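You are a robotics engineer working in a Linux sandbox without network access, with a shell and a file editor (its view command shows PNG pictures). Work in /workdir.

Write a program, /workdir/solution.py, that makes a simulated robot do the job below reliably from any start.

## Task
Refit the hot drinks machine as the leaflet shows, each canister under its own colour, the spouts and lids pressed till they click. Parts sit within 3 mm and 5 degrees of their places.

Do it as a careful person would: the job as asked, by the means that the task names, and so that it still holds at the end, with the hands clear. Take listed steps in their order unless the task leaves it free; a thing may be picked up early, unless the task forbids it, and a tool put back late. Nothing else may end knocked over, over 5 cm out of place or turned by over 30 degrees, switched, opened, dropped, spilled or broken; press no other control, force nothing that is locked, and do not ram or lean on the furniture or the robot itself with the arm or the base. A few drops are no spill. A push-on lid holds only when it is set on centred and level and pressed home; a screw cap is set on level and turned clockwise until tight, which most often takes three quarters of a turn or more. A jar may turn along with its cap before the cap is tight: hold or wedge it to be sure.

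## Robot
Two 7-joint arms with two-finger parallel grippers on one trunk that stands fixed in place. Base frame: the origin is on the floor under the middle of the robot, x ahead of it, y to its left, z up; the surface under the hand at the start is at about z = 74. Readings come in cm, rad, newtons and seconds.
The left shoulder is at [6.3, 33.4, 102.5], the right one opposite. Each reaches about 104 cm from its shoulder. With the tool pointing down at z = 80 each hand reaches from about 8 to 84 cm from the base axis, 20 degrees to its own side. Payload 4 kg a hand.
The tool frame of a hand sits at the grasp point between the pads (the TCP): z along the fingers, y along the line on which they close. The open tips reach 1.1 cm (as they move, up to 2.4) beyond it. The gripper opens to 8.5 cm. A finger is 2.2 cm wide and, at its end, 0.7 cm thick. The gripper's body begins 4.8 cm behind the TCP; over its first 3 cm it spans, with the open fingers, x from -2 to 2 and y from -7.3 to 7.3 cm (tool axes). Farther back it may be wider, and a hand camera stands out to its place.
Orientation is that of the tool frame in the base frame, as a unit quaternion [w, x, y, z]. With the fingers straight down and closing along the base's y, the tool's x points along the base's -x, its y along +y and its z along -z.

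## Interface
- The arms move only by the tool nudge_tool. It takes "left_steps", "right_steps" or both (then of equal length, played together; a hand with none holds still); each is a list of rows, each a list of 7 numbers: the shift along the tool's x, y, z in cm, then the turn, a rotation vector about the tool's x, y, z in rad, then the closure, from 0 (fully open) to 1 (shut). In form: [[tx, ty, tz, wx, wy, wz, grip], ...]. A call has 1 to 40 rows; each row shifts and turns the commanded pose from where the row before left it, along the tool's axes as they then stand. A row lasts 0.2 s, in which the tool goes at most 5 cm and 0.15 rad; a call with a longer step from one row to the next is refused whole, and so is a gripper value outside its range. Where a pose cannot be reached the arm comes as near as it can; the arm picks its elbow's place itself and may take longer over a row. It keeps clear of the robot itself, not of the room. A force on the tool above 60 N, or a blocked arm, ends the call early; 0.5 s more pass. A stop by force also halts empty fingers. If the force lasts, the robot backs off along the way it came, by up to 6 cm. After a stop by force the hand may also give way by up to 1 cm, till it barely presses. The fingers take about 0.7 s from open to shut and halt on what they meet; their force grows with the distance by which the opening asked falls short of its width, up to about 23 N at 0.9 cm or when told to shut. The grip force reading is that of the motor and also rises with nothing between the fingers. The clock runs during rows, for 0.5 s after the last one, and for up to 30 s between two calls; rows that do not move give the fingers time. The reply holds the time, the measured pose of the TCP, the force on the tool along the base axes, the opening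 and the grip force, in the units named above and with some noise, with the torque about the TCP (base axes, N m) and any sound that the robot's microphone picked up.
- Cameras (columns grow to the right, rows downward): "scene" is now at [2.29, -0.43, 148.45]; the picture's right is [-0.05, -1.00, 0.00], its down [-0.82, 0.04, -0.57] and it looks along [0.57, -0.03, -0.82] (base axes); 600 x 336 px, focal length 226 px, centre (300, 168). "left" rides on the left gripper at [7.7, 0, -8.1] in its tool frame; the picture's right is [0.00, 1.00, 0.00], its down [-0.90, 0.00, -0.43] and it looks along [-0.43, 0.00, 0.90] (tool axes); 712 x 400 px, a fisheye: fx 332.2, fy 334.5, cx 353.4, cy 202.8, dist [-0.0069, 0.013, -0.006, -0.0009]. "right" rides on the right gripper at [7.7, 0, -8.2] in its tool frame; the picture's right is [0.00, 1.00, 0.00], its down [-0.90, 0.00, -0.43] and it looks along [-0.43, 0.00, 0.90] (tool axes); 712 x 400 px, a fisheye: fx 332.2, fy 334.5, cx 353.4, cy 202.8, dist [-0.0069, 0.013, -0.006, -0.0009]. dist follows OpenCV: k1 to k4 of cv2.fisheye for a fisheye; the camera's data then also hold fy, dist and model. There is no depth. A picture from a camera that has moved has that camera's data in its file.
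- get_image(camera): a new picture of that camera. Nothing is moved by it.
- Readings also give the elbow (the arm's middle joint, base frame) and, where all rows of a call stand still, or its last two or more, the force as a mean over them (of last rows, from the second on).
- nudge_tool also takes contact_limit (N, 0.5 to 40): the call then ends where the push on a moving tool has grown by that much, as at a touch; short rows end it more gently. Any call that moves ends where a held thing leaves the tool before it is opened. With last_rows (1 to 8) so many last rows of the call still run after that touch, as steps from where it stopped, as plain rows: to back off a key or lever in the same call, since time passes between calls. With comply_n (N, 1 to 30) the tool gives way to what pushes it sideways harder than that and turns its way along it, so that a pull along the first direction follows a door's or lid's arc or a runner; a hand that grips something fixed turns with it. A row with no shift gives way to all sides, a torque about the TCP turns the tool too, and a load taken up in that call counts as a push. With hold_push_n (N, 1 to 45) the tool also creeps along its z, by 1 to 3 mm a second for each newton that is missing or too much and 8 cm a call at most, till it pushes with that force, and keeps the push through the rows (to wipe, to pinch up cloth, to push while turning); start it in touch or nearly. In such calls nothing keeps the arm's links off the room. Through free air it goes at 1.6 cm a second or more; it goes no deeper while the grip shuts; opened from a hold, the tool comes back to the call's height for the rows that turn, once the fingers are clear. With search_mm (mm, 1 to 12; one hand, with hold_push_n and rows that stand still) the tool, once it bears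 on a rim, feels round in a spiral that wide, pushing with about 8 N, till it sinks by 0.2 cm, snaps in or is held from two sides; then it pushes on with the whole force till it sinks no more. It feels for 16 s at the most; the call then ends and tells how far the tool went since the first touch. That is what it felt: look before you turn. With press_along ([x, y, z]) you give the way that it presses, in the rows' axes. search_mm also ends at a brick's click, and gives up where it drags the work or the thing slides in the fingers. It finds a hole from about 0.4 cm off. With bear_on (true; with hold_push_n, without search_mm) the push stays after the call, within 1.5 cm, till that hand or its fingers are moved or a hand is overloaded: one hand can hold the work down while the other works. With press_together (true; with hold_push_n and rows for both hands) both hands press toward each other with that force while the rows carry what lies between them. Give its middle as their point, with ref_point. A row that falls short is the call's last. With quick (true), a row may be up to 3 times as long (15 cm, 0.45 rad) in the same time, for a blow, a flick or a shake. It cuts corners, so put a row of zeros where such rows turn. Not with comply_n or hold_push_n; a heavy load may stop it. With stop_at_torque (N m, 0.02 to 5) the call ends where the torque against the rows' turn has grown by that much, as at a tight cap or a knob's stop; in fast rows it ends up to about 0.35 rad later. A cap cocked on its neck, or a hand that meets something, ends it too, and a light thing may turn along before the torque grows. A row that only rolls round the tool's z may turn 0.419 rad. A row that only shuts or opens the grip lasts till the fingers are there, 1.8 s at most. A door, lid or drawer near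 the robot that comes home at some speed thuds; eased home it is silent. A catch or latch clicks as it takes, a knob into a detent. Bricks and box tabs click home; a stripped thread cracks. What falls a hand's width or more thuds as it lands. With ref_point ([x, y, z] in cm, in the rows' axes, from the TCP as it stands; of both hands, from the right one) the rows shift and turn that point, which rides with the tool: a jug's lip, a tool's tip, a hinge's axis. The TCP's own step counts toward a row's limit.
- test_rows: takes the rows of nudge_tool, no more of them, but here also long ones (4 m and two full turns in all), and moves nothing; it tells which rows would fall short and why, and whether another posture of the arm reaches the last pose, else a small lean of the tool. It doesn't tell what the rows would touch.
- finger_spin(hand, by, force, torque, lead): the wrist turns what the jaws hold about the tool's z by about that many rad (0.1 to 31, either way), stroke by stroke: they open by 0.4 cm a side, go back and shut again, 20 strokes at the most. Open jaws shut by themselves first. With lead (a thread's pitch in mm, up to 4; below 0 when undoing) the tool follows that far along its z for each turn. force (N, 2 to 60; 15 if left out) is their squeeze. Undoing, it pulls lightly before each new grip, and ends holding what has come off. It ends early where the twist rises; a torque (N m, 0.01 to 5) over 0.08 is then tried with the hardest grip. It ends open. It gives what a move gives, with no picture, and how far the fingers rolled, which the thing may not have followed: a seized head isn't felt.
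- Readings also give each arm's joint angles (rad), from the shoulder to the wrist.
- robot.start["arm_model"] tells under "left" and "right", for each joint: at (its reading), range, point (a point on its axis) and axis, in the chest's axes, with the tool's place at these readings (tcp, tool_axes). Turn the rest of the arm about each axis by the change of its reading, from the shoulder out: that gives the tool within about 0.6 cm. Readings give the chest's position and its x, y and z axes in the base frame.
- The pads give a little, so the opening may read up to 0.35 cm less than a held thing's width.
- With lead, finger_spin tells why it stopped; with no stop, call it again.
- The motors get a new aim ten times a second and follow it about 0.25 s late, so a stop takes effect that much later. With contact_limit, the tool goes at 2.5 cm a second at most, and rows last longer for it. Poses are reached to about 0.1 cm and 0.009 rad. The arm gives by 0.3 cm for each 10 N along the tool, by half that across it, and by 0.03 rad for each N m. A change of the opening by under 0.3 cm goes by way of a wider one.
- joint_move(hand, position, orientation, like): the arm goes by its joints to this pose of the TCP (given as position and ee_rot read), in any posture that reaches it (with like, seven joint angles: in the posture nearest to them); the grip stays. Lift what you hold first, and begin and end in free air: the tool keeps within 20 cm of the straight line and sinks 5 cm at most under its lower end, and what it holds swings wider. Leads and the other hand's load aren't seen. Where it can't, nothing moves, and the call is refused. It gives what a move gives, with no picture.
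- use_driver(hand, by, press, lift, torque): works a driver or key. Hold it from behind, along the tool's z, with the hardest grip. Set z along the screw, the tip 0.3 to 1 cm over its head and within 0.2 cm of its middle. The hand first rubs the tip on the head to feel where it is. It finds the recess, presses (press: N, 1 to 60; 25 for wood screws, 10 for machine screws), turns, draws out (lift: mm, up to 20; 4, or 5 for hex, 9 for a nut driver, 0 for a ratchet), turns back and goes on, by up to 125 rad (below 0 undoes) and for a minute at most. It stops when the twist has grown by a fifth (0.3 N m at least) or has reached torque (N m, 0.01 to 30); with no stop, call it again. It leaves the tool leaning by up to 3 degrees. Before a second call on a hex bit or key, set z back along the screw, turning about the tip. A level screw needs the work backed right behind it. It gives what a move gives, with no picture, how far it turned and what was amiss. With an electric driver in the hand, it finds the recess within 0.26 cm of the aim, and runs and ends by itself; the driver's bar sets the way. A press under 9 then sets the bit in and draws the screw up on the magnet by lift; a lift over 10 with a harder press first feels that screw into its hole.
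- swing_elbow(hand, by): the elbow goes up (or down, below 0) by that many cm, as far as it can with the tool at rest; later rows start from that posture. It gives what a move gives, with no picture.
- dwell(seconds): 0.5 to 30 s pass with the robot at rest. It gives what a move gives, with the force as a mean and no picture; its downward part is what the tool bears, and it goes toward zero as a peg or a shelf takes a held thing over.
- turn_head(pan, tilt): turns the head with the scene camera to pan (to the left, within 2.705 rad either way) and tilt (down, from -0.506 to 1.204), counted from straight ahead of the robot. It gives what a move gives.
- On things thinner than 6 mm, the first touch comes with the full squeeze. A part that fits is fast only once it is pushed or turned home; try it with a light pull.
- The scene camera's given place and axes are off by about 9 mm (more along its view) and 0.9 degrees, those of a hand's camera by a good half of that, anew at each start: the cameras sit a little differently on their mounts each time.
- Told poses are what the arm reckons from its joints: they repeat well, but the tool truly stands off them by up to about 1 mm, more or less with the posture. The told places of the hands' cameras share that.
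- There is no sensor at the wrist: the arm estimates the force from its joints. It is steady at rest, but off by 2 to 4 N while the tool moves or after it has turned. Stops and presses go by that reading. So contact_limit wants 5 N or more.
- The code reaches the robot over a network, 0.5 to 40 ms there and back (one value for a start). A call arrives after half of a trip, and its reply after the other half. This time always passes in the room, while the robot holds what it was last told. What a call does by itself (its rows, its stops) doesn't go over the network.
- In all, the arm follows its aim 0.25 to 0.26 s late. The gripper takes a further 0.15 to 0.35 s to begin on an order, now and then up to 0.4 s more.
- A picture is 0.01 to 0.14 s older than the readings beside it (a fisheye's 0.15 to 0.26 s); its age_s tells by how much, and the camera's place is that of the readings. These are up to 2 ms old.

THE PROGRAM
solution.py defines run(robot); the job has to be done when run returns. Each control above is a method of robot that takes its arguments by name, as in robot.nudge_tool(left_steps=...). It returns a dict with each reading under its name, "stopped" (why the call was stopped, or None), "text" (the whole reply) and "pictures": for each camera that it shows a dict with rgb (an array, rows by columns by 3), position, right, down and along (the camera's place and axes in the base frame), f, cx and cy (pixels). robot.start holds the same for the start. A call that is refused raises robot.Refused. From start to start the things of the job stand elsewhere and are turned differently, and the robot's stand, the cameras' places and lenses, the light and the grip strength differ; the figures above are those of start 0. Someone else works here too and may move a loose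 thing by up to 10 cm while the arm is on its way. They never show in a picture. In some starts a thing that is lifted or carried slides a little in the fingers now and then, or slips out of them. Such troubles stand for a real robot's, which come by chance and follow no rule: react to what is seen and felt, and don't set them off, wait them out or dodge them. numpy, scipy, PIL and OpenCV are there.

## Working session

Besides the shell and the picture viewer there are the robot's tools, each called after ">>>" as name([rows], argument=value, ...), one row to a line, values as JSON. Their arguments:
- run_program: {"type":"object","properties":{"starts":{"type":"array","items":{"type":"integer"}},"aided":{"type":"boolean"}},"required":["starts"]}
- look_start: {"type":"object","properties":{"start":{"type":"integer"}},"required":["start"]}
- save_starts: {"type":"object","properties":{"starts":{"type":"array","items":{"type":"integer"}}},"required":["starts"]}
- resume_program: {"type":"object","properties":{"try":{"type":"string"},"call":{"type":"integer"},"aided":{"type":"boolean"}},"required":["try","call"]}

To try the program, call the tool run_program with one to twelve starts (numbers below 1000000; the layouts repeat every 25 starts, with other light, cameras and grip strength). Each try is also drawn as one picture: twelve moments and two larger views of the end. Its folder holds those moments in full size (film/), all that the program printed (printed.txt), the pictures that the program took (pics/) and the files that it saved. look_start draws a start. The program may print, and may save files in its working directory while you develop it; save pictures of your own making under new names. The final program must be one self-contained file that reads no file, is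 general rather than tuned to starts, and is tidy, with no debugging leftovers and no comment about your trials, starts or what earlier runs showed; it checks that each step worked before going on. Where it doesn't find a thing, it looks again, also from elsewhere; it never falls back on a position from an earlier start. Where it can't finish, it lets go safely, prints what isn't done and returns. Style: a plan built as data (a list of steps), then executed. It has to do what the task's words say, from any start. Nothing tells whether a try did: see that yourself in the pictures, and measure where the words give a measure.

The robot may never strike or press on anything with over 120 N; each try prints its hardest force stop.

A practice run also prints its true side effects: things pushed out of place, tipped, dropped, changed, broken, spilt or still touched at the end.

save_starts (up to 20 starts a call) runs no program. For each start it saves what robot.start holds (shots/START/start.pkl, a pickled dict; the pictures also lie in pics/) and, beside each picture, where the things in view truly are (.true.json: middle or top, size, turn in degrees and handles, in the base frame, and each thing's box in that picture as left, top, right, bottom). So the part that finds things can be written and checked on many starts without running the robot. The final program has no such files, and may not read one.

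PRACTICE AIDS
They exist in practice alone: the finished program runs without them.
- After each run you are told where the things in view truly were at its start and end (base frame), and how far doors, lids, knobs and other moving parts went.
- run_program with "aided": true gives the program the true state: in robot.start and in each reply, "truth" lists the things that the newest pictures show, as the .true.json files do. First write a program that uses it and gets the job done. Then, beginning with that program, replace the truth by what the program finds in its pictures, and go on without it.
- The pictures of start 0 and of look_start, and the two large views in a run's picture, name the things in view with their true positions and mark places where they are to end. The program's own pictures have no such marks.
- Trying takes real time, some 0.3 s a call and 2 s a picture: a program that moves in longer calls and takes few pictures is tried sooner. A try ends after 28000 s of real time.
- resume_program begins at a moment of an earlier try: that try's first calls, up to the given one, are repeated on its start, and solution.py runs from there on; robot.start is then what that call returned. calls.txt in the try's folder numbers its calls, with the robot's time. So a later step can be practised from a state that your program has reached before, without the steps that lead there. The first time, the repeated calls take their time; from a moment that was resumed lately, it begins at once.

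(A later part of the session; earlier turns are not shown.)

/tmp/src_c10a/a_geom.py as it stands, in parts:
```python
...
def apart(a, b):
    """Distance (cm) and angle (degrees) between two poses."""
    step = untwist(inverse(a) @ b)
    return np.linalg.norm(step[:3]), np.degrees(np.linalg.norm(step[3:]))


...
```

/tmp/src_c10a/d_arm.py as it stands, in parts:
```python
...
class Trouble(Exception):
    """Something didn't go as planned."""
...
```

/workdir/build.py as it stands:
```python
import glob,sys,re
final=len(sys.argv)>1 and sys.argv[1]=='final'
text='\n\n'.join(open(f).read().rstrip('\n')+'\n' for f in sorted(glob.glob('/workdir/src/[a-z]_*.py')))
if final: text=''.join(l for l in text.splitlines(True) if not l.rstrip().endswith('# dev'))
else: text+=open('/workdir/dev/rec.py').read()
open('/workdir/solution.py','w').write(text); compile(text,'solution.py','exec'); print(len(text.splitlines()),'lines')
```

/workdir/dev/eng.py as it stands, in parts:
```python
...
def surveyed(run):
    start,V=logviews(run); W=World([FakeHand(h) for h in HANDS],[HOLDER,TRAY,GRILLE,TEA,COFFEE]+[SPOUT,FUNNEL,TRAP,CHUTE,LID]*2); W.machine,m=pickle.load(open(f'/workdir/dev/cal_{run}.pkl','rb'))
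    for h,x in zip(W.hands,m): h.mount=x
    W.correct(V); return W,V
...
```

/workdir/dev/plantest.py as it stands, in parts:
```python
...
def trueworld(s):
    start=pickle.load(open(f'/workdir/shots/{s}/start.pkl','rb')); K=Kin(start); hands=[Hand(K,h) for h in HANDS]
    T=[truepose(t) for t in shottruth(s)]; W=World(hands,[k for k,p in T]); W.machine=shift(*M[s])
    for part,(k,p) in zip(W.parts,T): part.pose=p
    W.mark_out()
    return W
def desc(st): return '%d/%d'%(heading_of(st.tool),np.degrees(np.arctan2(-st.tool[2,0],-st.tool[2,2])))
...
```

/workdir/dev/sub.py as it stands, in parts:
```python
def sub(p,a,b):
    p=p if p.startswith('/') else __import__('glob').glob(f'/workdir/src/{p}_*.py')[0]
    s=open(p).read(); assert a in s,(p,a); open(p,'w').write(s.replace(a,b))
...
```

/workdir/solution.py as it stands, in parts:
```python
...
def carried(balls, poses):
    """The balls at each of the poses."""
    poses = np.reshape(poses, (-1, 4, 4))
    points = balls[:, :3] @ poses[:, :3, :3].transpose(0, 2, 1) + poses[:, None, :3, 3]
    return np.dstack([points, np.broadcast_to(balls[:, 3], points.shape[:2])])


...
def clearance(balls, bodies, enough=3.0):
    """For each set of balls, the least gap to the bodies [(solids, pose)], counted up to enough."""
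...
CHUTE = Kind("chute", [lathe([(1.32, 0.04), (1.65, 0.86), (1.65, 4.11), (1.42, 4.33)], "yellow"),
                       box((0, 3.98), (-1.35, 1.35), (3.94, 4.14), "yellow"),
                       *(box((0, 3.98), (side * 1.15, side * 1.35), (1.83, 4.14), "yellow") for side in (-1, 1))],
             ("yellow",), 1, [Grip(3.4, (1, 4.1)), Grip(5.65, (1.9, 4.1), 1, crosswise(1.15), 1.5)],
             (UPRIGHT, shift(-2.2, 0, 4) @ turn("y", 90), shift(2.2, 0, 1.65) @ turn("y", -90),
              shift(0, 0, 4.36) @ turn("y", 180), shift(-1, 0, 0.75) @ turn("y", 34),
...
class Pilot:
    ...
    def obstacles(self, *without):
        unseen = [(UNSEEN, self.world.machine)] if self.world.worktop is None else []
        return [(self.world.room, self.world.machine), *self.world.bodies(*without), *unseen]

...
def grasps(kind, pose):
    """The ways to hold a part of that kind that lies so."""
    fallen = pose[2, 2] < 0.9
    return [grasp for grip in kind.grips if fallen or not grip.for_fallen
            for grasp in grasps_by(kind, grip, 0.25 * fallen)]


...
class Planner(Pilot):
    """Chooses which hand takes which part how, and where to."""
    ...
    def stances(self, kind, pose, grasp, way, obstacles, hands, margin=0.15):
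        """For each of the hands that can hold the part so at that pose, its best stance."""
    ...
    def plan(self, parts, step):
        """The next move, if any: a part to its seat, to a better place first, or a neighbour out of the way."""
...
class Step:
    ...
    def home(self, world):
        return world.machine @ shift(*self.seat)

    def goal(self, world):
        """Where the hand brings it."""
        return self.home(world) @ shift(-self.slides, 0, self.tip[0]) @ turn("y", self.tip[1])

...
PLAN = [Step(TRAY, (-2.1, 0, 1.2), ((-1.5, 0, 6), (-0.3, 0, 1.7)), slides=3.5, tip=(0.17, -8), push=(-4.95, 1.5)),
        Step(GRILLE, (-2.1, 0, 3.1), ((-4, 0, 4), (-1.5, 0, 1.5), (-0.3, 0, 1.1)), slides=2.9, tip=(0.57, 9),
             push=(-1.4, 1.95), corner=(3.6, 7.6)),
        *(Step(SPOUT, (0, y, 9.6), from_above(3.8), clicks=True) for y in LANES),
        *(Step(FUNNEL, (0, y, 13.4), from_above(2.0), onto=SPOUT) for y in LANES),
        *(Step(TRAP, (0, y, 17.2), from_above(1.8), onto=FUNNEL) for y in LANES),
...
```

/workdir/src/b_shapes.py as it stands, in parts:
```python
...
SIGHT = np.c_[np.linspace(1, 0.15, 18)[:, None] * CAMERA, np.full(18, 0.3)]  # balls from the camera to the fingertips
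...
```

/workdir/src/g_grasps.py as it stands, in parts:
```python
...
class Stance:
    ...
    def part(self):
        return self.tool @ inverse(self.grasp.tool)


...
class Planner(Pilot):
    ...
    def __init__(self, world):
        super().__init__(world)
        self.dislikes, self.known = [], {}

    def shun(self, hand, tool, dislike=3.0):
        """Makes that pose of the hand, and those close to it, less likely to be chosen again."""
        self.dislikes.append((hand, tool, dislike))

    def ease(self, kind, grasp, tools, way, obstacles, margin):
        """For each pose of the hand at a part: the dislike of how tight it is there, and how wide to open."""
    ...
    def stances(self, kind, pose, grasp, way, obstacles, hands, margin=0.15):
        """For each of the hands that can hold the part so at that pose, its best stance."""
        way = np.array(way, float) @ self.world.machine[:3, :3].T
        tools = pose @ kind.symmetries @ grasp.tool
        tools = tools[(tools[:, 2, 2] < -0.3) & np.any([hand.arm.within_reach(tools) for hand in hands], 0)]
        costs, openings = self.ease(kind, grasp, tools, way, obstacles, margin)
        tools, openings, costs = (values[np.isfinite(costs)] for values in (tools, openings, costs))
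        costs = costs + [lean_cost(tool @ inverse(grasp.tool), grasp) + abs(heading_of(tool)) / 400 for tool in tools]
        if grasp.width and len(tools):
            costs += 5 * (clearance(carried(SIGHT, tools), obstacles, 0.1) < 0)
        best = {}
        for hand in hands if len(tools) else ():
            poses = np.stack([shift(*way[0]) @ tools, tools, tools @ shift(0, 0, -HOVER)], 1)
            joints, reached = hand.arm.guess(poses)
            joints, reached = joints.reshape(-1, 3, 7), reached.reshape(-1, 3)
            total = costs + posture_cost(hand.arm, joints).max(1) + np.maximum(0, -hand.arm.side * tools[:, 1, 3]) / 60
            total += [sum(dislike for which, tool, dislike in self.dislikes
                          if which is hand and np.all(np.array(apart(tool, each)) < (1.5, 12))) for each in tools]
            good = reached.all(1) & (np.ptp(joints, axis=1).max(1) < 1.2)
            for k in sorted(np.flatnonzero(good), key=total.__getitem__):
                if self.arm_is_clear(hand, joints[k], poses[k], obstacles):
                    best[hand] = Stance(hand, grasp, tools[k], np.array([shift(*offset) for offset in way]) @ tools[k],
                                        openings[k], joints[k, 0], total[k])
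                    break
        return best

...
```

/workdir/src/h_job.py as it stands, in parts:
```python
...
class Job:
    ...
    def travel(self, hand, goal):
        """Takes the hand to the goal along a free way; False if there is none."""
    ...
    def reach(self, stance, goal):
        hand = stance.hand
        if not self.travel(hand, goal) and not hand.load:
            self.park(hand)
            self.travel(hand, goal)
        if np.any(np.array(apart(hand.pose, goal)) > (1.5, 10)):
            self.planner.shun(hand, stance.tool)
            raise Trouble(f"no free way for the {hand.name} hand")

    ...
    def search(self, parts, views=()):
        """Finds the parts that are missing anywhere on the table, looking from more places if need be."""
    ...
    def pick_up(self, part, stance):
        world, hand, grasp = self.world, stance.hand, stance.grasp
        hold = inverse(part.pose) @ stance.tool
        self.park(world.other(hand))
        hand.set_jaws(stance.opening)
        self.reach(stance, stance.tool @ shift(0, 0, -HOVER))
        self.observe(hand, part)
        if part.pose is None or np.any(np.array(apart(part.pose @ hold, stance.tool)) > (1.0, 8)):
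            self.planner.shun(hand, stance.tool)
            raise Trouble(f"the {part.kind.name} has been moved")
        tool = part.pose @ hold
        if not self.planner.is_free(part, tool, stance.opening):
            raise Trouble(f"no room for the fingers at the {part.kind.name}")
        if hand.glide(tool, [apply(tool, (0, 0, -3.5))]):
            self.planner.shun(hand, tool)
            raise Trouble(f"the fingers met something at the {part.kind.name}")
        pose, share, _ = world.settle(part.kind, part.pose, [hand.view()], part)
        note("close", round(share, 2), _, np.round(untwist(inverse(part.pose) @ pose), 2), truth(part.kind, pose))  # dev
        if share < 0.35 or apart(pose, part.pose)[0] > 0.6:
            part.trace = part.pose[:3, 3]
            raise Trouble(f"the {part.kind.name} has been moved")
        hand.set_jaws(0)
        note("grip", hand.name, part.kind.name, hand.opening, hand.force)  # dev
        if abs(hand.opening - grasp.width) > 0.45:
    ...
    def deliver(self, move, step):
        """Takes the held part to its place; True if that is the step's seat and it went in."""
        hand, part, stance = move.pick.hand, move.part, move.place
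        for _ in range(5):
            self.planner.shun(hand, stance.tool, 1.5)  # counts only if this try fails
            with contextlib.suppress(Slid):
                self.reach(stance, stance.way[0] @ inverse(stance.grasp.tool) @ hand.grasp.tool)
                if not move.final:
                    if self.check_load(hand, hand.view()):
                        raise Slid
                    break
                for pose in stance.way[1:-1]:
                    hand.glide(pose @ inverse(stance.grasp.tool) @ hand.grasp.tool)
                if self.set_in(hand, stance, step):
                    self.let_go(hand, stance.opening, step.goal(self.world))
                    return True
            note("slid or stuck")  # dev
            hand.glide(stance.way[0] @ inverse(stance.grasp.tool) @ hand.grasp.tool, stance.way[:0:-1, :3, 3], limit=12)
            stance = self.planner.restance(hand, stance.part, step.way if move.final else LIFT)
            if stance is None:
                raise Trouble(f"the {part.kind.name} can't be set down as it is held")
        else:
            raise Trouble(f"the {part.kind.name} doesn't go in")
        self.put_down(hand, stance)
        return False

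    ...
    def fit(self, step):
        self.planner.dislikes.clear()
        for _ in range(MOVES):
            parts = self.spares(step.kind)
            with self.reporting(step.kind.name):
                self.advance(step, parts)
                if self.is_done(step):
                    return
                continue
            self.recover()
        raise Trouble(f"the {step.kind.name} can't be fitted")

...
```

```bash
cd /workdir; python3 - <<'E'
import sys
sys.path.insert(0,'/workdir/dev')
from sub import *
sub('g','''        self.dislikes, self.known = [], {}

    def shun(self, hand, tool, dislike=3.0):
        """Makes that pose of the hand, and those close to it, less likely to be chosen again."""
        self.dislikes.append((hand, tool, dislike))

''','''        self.known = {}
        self.tried = []  # the stances taken in this step so far; if it has to be tried again, others are preferred

''')
sub('g','''            total += [sum(dislike for which, tool, dislike in self.dislikes
                          if which is hand and np.all(np.array(apart(tool, each)) < (1.5, 12))) for each in tools]
''','''            total += [sum(2 for old in self.tried if old.hand is hand
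                          and np.all(np.array(apart(old.tool, tool)) < (1.5, 12))) for tool in tools]
''')
sub('h','''            self.planner.shun(hand, stance.tool)
            raise Trouble(f"no free way''','''            raise Trouble(f"no free way''')
sub('h','''        hand = stance.hand
        if not self.travel(hand, goal) and''','''        hand = stance.hand
        self.planner.tried.append(stance)
        if not self.travel(hand, goal) and''')
sub('h','''            self.planner.shun(hand, stance.tool)
            raise Trouble(f"the {part.kind.name} has been moved")''','''            raise Trouble(f"the {part.kind.name} has been moved")''')
sub('h','''            self.planner.shun(hand, tool)
''','')
sub('h','''            self.planner.shun(hand, stance.tool, 1.5)  # counts only if this try fails
''','')
sub('h','planner.dislikes.clear()','planner.tried.clear()')
E
grep -n "tried\|shun" src/*.py; sed -n 112,145p src/g_grasps.py; wc -l /tmp/plan_before.txt
```

```text
src/g_grasps.py:91:        self.tried = []  # the stances taken in this step so far; if it has to be tried again, others are preferred
src/g_grasps.py:131:            total += [sum(2 for old in self.tried if old.hand is hand
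src/g_grasps.py:170:    def spots(self, part, near, shunned=()):
src/g_grasps.py:176:        for point in shunned:
src/g_grasps.py:203:    def put_aside(self, part, way_out, limit, step=None, shunned=()):
src/g_grasps.py:207:        for spot in self.spots(part, near, shunned):
src/g_grasps.py:275:                _, move = self.put_aside(others[count - 1], LIFT, 12, shunned=(goal[:3, 3], part.pose[:3, 3]))
src/h_job.py:57:        self.planner.tried.append(stance)
src/h_job.py:449:        self.planner.tried.clear()
                        break
        return costs, openings

    def stances(self, kind, pose, grasp, way, obstacles, hands, margin=0.15):
        """For each of the hands that can hold the part so at that pose, its best stance."""
        way = np.array(way, float) @ self.world.machine[:3, :3].T
        tools = pose @ kind.symmetries @ grasp.tool
        tools = tools[(tools[:, 2, 2] < -0.3) & np.any([hand.arm.within_reach(tools) for hand in hands], 0)]
        costs, openings = self.ease(kind, grasp, tools, way, obstacles, margin)
        tools, openings, costs = (values[np.isfinite(costs)] for values in (tools, openings, costs))
        costs = costs + [lean_cost(tool @ inverse(grasp.tool), grasp) + abs(heading_of(tool)) / 400 for tool in tools]
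        if grasp.width and len(tools):
            costs += 5 * (clearance(carried(SIGHT, tools), obstacles, 0.1) < 0)
        best = {}
        for hand in hands if len(tools) else ():
            poses = np.stack([shift(*way[0]) @ tools, tools, tools @ shift(0, 0, -HOVER)], 1)
            joints, reached = hand.arm.guess(poses)
            joints, reached = joints.reshape(-1, 3, 7), reached.reshape(-1, 3)
            total = costs + posture_cost(hand.arm, joints).max(1) + np.maximum(0, -hand.arm.side * tools[:, 1, 3]) / 60
            total += [sum(2 for old in self.tried if old.hand is hand
                          and np.all(np.array(apart(old.tool, tool)) < (1.5, 12))) for tool in tools]
            good = reached.all(1) & (np.ptp(joints, axis=1).max(1) < 1.2)
            for k in sorted(np.flatnonzero(good), key=total.__getitem__):
                if self.arm_is_clear(hand, joints[k], poses[k], obstacles):
                    best[hand] = Stance(hand, grasp, tools[k], np.array([shift(*offset) for offset in way]) @ tools[k],
                                        openings[k], joints[k, 0], total[k])
                    break
        return best

    def stances_of(self, part, pose, way, grasp):
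        """The stances at a part as if it stood at the pose, remembered while one plan is made."""
        key = part, pose.tobytes(), grasp, way
            self.known[key] = self.stances(part.kind, pose, grasp, way, self.obstacles(part), self.world.hands)
18 /tmp/plan_before.txt
```

```bash
cd /workdir; (dev/py plantest.py -v > /tmp/plan_after.txt 2>&1 &) ; python3 - <<'E'
import re
for l in open('/tmp/plan_before.txt'):
    items=l.split(';')
    print(l[:3],items[-1].strip(),[i.strip() for i in items[:-1] if 'FAIL' in i or int(re.search(r'(\d+)s$',i.strip()).group(1))>40])
E
```

```text
0:  [62s] []
1:  [218s] ['ASIDE tea c l -79/16>-30/16 w0.2 g2.5 c3.7 94s', 'ASIDE coffe l 174/-24>-150/-24 w0.2 g2.5 c4.7 55s']
2:  [39s] []
3:  [44s] []
4:  [131s] ['ASIDE tea c l 179/-24>-150/-24 w0.2 g2.6 c4.6 64s']
5:  [99s] ['ASIDE tea c l 95/-44>-150/-44 w0.2 g3.1 c9.5 62s']
6:  [38s] []
7:  [63s] []
8:  [170s] ['ASIDE coffe l 180/-24>119/-24 w5.6 g0.0 c2.3 114s']
9:  [350s] ['ASIDE tea c l -87/24>-30/24 w0.2 g2.6 c4.3 190s', 'ASIDE coffe r 1/38>-60/38 w5.6 g0.1 c3.3 83s']
10: [151s] ['ASIDE tea c l -87/0>89/0 w0.2 g3.5 c5.4 64s', 'coffe l -170/-15>89/-15 w0.2 g2.5 c5.6 45s']
11: [182s] ['ASIDE coffe l 138/-31>119/-31 w5.6 g0.0 c2.6 99s']
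12: [81s] []
13: [58s] []
14: [160s] ['ASIDE tea c l -75/16>-30/16 w0.2 g2.5 c4.0 109s']
15: [291s] ['ASIDE tea c l -97/16>-90/16 w0.2 g2.5 c4.0 155s', 'ASIDE coffe l -152/-24>119/-24 w5.6 g0.0 c2.0 96s']
16: [55s] []
17: [46s] []
18: [179s] ['ASIDE tea c l 131/-24>59/-24 w5.6 g0.0 c2.4 82s']
19: [92s] []
20: [202s] ['ASIDE coffe r -10/24>-30/24 w0.2 g2.5 c4.3 137s']
21: [128s] ['ASIDE tea c l -118/16>0/16 w5.6 g0.0 c1.7 96s']
22: [121s] ['ASIDE tea c l -168/0>0/0 w5.6 g0.0 c2.7 64s']
23: [57s] []
24: [75s] []
```

```bash
for i in $(seq 57); do [ $(wc -l < /tmp/plan_after.txt) -ge 25 ] && break; sleep 10; done; wc -l /tmp/plan_after.txt
```

```text
9 /tmp/plan_after.txt
```

```bash
for i in $(seq 57); do [ $(wc -l < /tmp/plan_after.txt) -ge 25 ] && break; sleep 10; done; wc -l /tmp/plan_after.txt
```

```text
20 /tmp/plan_after.txt
```

```bash
for i in $(seq 57); do [ $(wc -l < /tmp/plan_after.txt) -ge 25 ] && break; sleep 10; done; wc -l /tmp/plan_after.txt; python3 - <<'E'
import re
def rd(f): return [[re.sub(r' \d+s$','',i.strip()) for i in l.split(';')[:-1]] for l in open(f)]
for n,(a,b) in enumerate(zip(rd('/tmp/plan_before.txt'),rd('/tmp/plan_after.txt'))):
    if a!=b: print(n,[x for x in a if x not in b],'=>',[x for x in b if x not in a])
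E
```

```text
25 /tmp/plan_after.txt
4 ['spout l -1/0>180/0 w3.2 g0.2 c0.9'] => ['spout l -1/0>0/0 w3.2 g0.2 c1.1']
7 ['spout l 78/0>180/0 w3.2 g0.2 c1.2', 'chute l 4/-8>180/-8 w3.4 g0.1 c1.2'] => ['spout l 78/0>-15/0 w3.2 g0.2 c1.5', 'chute l 4/-8>180/-8 w3.4 g0.2 c0.9']
18 ['spout l 5/0>180/0 w3.2 g0.2 c0.8'] => ['spout l 5/0>15/0 w3.2 g0.2 c1.0']
19 ['ASIDE spout r -90/-15>-15/-15 w3.2 g0.1 c1.5', 'spout r -15/0>0/0 w3.2 g0.2 c0.3'] => ['ASIDE spout r 75/16>-14/16 w3.2 g0.1 c1.4', 'spout r -14/0>0/0 w3.2 g0.2 c0.3']
20 ['spout r 3/0>180/0 w3.2 g0.2 c0.8', 'spout r 6/0>180/0 w3.2 g0.2 c0.8', 'chute r -60/-8>180/-8 w3.4 g0.1 c1.3'] => ['spout r 3/0>0/0 w3.2 g0.2 c0.8', 'spout r 6/0>-15/0 w3.2 g0.2 c1.2', 'chute r -60/-8>180/-8 w3.4 g0.2 c1.1']
22 ['spout l 3/0>180/0 w3.2 g0.2 c1.7'] => ['spout l 63/-8>165/-8 w3.2 g0.4 c1.6']
24 ['spout l -6/0>180/0 w3.2 g0.2 c1.0'] => ['spout l -6/0>15/0 w3.2 g0.2 c1.2']
```

```bash
cd /workdir; grep -h -A14 -E "move chute .* -?1[678][0-9]/-?[0-9]+ 3.4" runs/0{19,21}*/notes.txt | grep -E "move chute|load|base|regis|inspect" | cut -c1-150 | head -50; grep -l -E "move chute .* -?1[678][0-9]/-?[0-9]+ 3.4" runs/0{19,21}*/notes.txt
```

```text
 576 #285 move chute left True 1.3 -157/-8 179/-8 3.4 5.4 5.4
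 600 #297 register 0.71 17 [0. 0. 0. 0. 0. 0.]
 600 #297 load chute 68 firm 0.87 sag 0.67 0.34 loose 0.86 [ 0.01 -0.   -0.01  0.    0.    0.  ] 
 600 #297 base steam trap 0.15 7 [-0.    0.01  0.  ] 
 603 #299 register 0.55 6 [0. 0. 0. 0. 0. 0.]
 603 #299 load chute 45 firm 0.80 sag 0.46 0.34 loose 0.80 [-0.    0.   -0.01  0.    0.   -0.  ] 
 603 #299 base steam trap 0.66 16 [-0.    0.02  0.  ] 
 605 #271 move chute left True 1.2 5/-8 179/-8 3.4 5.4 5.4
 638 #284 register 0.66 24 [0. 0. 0. 0. 0. 0.]
 638 #284 load chute 66 firm 0.84 sag 0.66 0.44 loose 0.85 [ 0.    0.    0.01 -0.    0.   -0.  ] 
 638 #284 base steam trap 0.35 7 [-0. -0.  0.] 
 642 #286 register 0.58 7 [0. 0. 0. 0. 0. 0.]
 642 #286 load chute 44 firm 0.77 sag 0.56 0.40 loose 0.75 [ 0.    0.01  0.   -0.    0.   -0.  ] 
 642 #286 base steam trap 0.58 12 [0.   0.02 0.  ] 
 649 #290 move chute left True 1.4 168/-8 179/-8 3.4 5.4 5.4
 668 #301 register 0.77 26 [0. 0. 0. 0. 0. 0.]
 668 #301 load chute 67 firm 0.86 sag 0.71 0.41 loose 0.85 [0.02 0.   0.01 0.   0.   0.  ] 
 668 #301 base steam trap 0.32 6 [-0.01 -0.    0.  ] 
 671 #303 register 0.66 16 [0. 0. 0. 0. 0. 0.]
 671 #303 load chute 62 firm 0.84 sag 0.60 0.34 loose 0.84 [ 0.    0.    0.    0.    0.01 -0.  ] 
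 671 #303 base steam trap 0.59 21 [-0.   -0.01  0.  ] 
 808 #337 move chute right True 1.4 -118/-8 179/-8 3.4 5.4 5.4
 837 #352 register 0.62 49 [ 0.017  0.055  0.015  0.001 -0.    -0.   ]
 837 #352 load chute 69 firm 0.86 sag 0.68 0.45 loose 0.86 [-0.    0.01 -0.01 -0.    0.   -0.  ] 
 837 #352 base steam trap 0.43 10 [-0.    0.03  0.  ] 
 840 #354 register 0.62 17 [0. 0. 0. 0. 0. 0.]
 840 #354 load chute 57 firm 0.88 sag 0.53 0.43 loose 0.88 [-0.01  0.   -0.01 -0.    0.   -0.  ] 
 840 #354 base steam trap 0.61 18 [-0.   -0.04  0.  ] 
 989 #399 move chute left True 1.7 -175/-8 179/-8 3.4 5.4 5.4
1021 #412 register 0.48 38 [0. 0. 0. 0. 0. 0.]
1021 #412 load chute 69 firm 0.83 sag 0.70 0.47 loose 0.84 [-0.    0.    0.01 -0.    0.   -0.  ] 
1021 #412 base steam trap 0.3 6 [-0.  0.  0.] 
1024 #414 register 0.75 15 [0. 0. 0. 0. 0. 0.]
1024 #414 load chute 66 firm 0.82 sag 0.65 0.37 loose 0.82 [ 0.  0. -0. -0.  0. -0.] 
1024 #414 base steam trap 0.57 18 [ 0.   -0.01  0.  ] 
 745 #317 move chute right True 1.3 -60/-8 179/-8 3.4 5.4 5.4
 781 #332 register 0.57 38 [0. 0. 0. 0. 0. 0.]
 781 #332 load chute 69 firm 0.83 sag 0.64 0.46 loose 0.82 [ 0.    0.   -0.01 -0.    0.    0.  ] 
 781 #332 base steam trap 0.6 20 [-0.   -0.04  0.  ] 
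 784 #334 register 0.65 11 [0. 0. 0. 0. 0. 0.]
 784 #334 load chute 49 firm 0.77 sag 0.49 0.39 loose 0.77 [-0.    0.   -0.01 -0.    0.   -0.  ] 
 784 #334 base steam trap 0.7 15 [ 0.   -0.04  0.  ] 
 565 #262 move chute left True 1.8 -39/-8 -179/-8 3.4 5.4 5.4
 618 #279 move chute right True 1.6 136/7 0/7 3.4 5.4 5.4
 672 #300 move chute right True 2.5 -86/-24 -179/-24 3.4 5.4 5.4
 700 #312 register 0.86 69 [-0.01  -0.002  0.002  0.     0.    -0.   ]
 700 #312 load chute 60 firm 0.85 sag 0.55 0.51 loose 0.82 [-0.    0.   -0.02  0.    0.    0.  ] 
 700 #312 base steam trap 0.14 2 [ 0. -0.  0.] 
 703 #314 register 0.75 65 [-0.018  0.019 -0.011  0.001  0.    -0.001]
 703 #314 load chute 60 firm 0.82 sag 0.53 0.43 loose 0.79 [ 0.01 -0.   -0.01  0.    0.    0.  ] 
runs/019_start103/notes.txt
runs/021_start107/notes.txt
runs/021_start109/notes.txt
runs/021_start118/notes.txt
runs/021_start120/notes.txt
runs/021_start123/notes.txt
runs/021_start124/notes.txt
```

```bash
cd /workdir; cat > dev/t7.py <<'E'
from plantest import *
W=trueworld(4); P=Planner(W)
for step in PLAN[:11]:
    p=next(p for p in W.loose if p.kind is step.kind); p.pose=step.home(W); p.step=step
step=PLAN[11]; part=next(p for p in W.loose if p.kind is CHUTE)
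for g in grasps(CHUTE,part.pose):
    st=P.stances(CHUTE,step.goal(W),g,step.way,P.obstacles(part),W.hands)
    for h,s in st.items():
        if h.name=='left' and s.cost+g.cost<7.5 and g.cost<.25: print(desc(s),'%.1f %.2f'%(s.cost,g.cost),'blind' if clearance(carried(SIGHT,s.tool),P.obstacles(part),.1)[0]<0 else '',end=' | ')
print()
for n in range(5):
    m=P.plan([part],step); print(desc(m.pick),desc(m.place),m.final,'%.1f'%m.cost); P.tried+=[m.pick,m.place]
E
dev/py t7.py; python3 build.py final; python3 dev/lint.py; awk 'length>120' solution.py
```

```text
180/-70 6.3 0.00  | 180/-70 6.3 0.12  | 180/-70 6.3 0.19  | 180/-57 3.3 0.00  | 180/-57 3.3 0.12  | 180/-57 3.3 0.19  | 180/-49 2.3 0.00  | 180/-49 2.3 0.12  | 180/-49 2.3 0.19  | 180/-44 1.9 0.00  | 180/-44 1.8 0.12  | 180/-44 1.8 0.19  | 180/-38 1.4 0.00  | 180/-38 1.4 0.12  | 180/-38 1.4 0.19  | 180/-31 1.2 0.00  | 180/-31 1.2 0.12  | 180/-31 1.2 0.19  | 180/-24 0.9 0.00  | 180/-24 0.9 0.12  | 180/-24 0.9 0.19  | 180/-15 1.0 0.00  | 180/-15 0.7 0.12  | 180/-15 0.7 0.19  | 0/-8 2.8 0.00  | 180/-8 6.6 0.00 blind | 0/-8 3.1 0.12  | 180/-8 5.9 0.12 blind | 180/-8 0.6 0.19  | 180/0 6.5 0.00 blind | 0/0 0.8 0.12  | 180/0 6.5 0.12 blind | 0/0 0.4 0.19  | 180/0 6.3 0.19 blind | 0/7 0.6 0.00  | 0/7 0.1 0.12  | 0/7 0.1 0.19  | 0/16 0.3 0.00  | 0/16 0.3 0.12  | 0/16 0.3 0.19  | 0/24 0.5 0.00  | 0/24 0.5 0.12  | 0/24 0.5 0.19  | 0/31 0.7 0.00  | 0/31 0.7 0.12  | 0/31 0.7 0.19  | 0/38 1.0 0.00  | 0/38 1.0 0.12  | 0/38 1.0 0.19  | 0/43 1.4 0.00  | 0/43 1.4 0.12  | 0/43 1.4 0.19  | 0/50 1.9 0.00  | 0/50 1.9 0.12  | 0/50 1.9 0.19  | 0/58 2.8 0.00  | 0/58 2.8 0.12  | 0/58 2.8 0.19  | 0/70 5.5 0.00  | 0/70 5.5 0.12  | 0/70 5.5 0.19  | 
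-164/-8 0/-8 True 3.9
15/16 -60/16 False 1.7
-164/-24 119/-24 False 1.6
-164/-15 119/-15 False 2.2
15/16 -60/16 False 2.6
1930 lines
attrs never read set()
undefined set()
```

```bash
cd /workdir; md5sum solution.py; cp solution.py /tmp/final_v2.py; cp -r src /tmp/src_c10b
```

```text
a4b566d5284b48ce5fbbb380901712dd  solution.py
```

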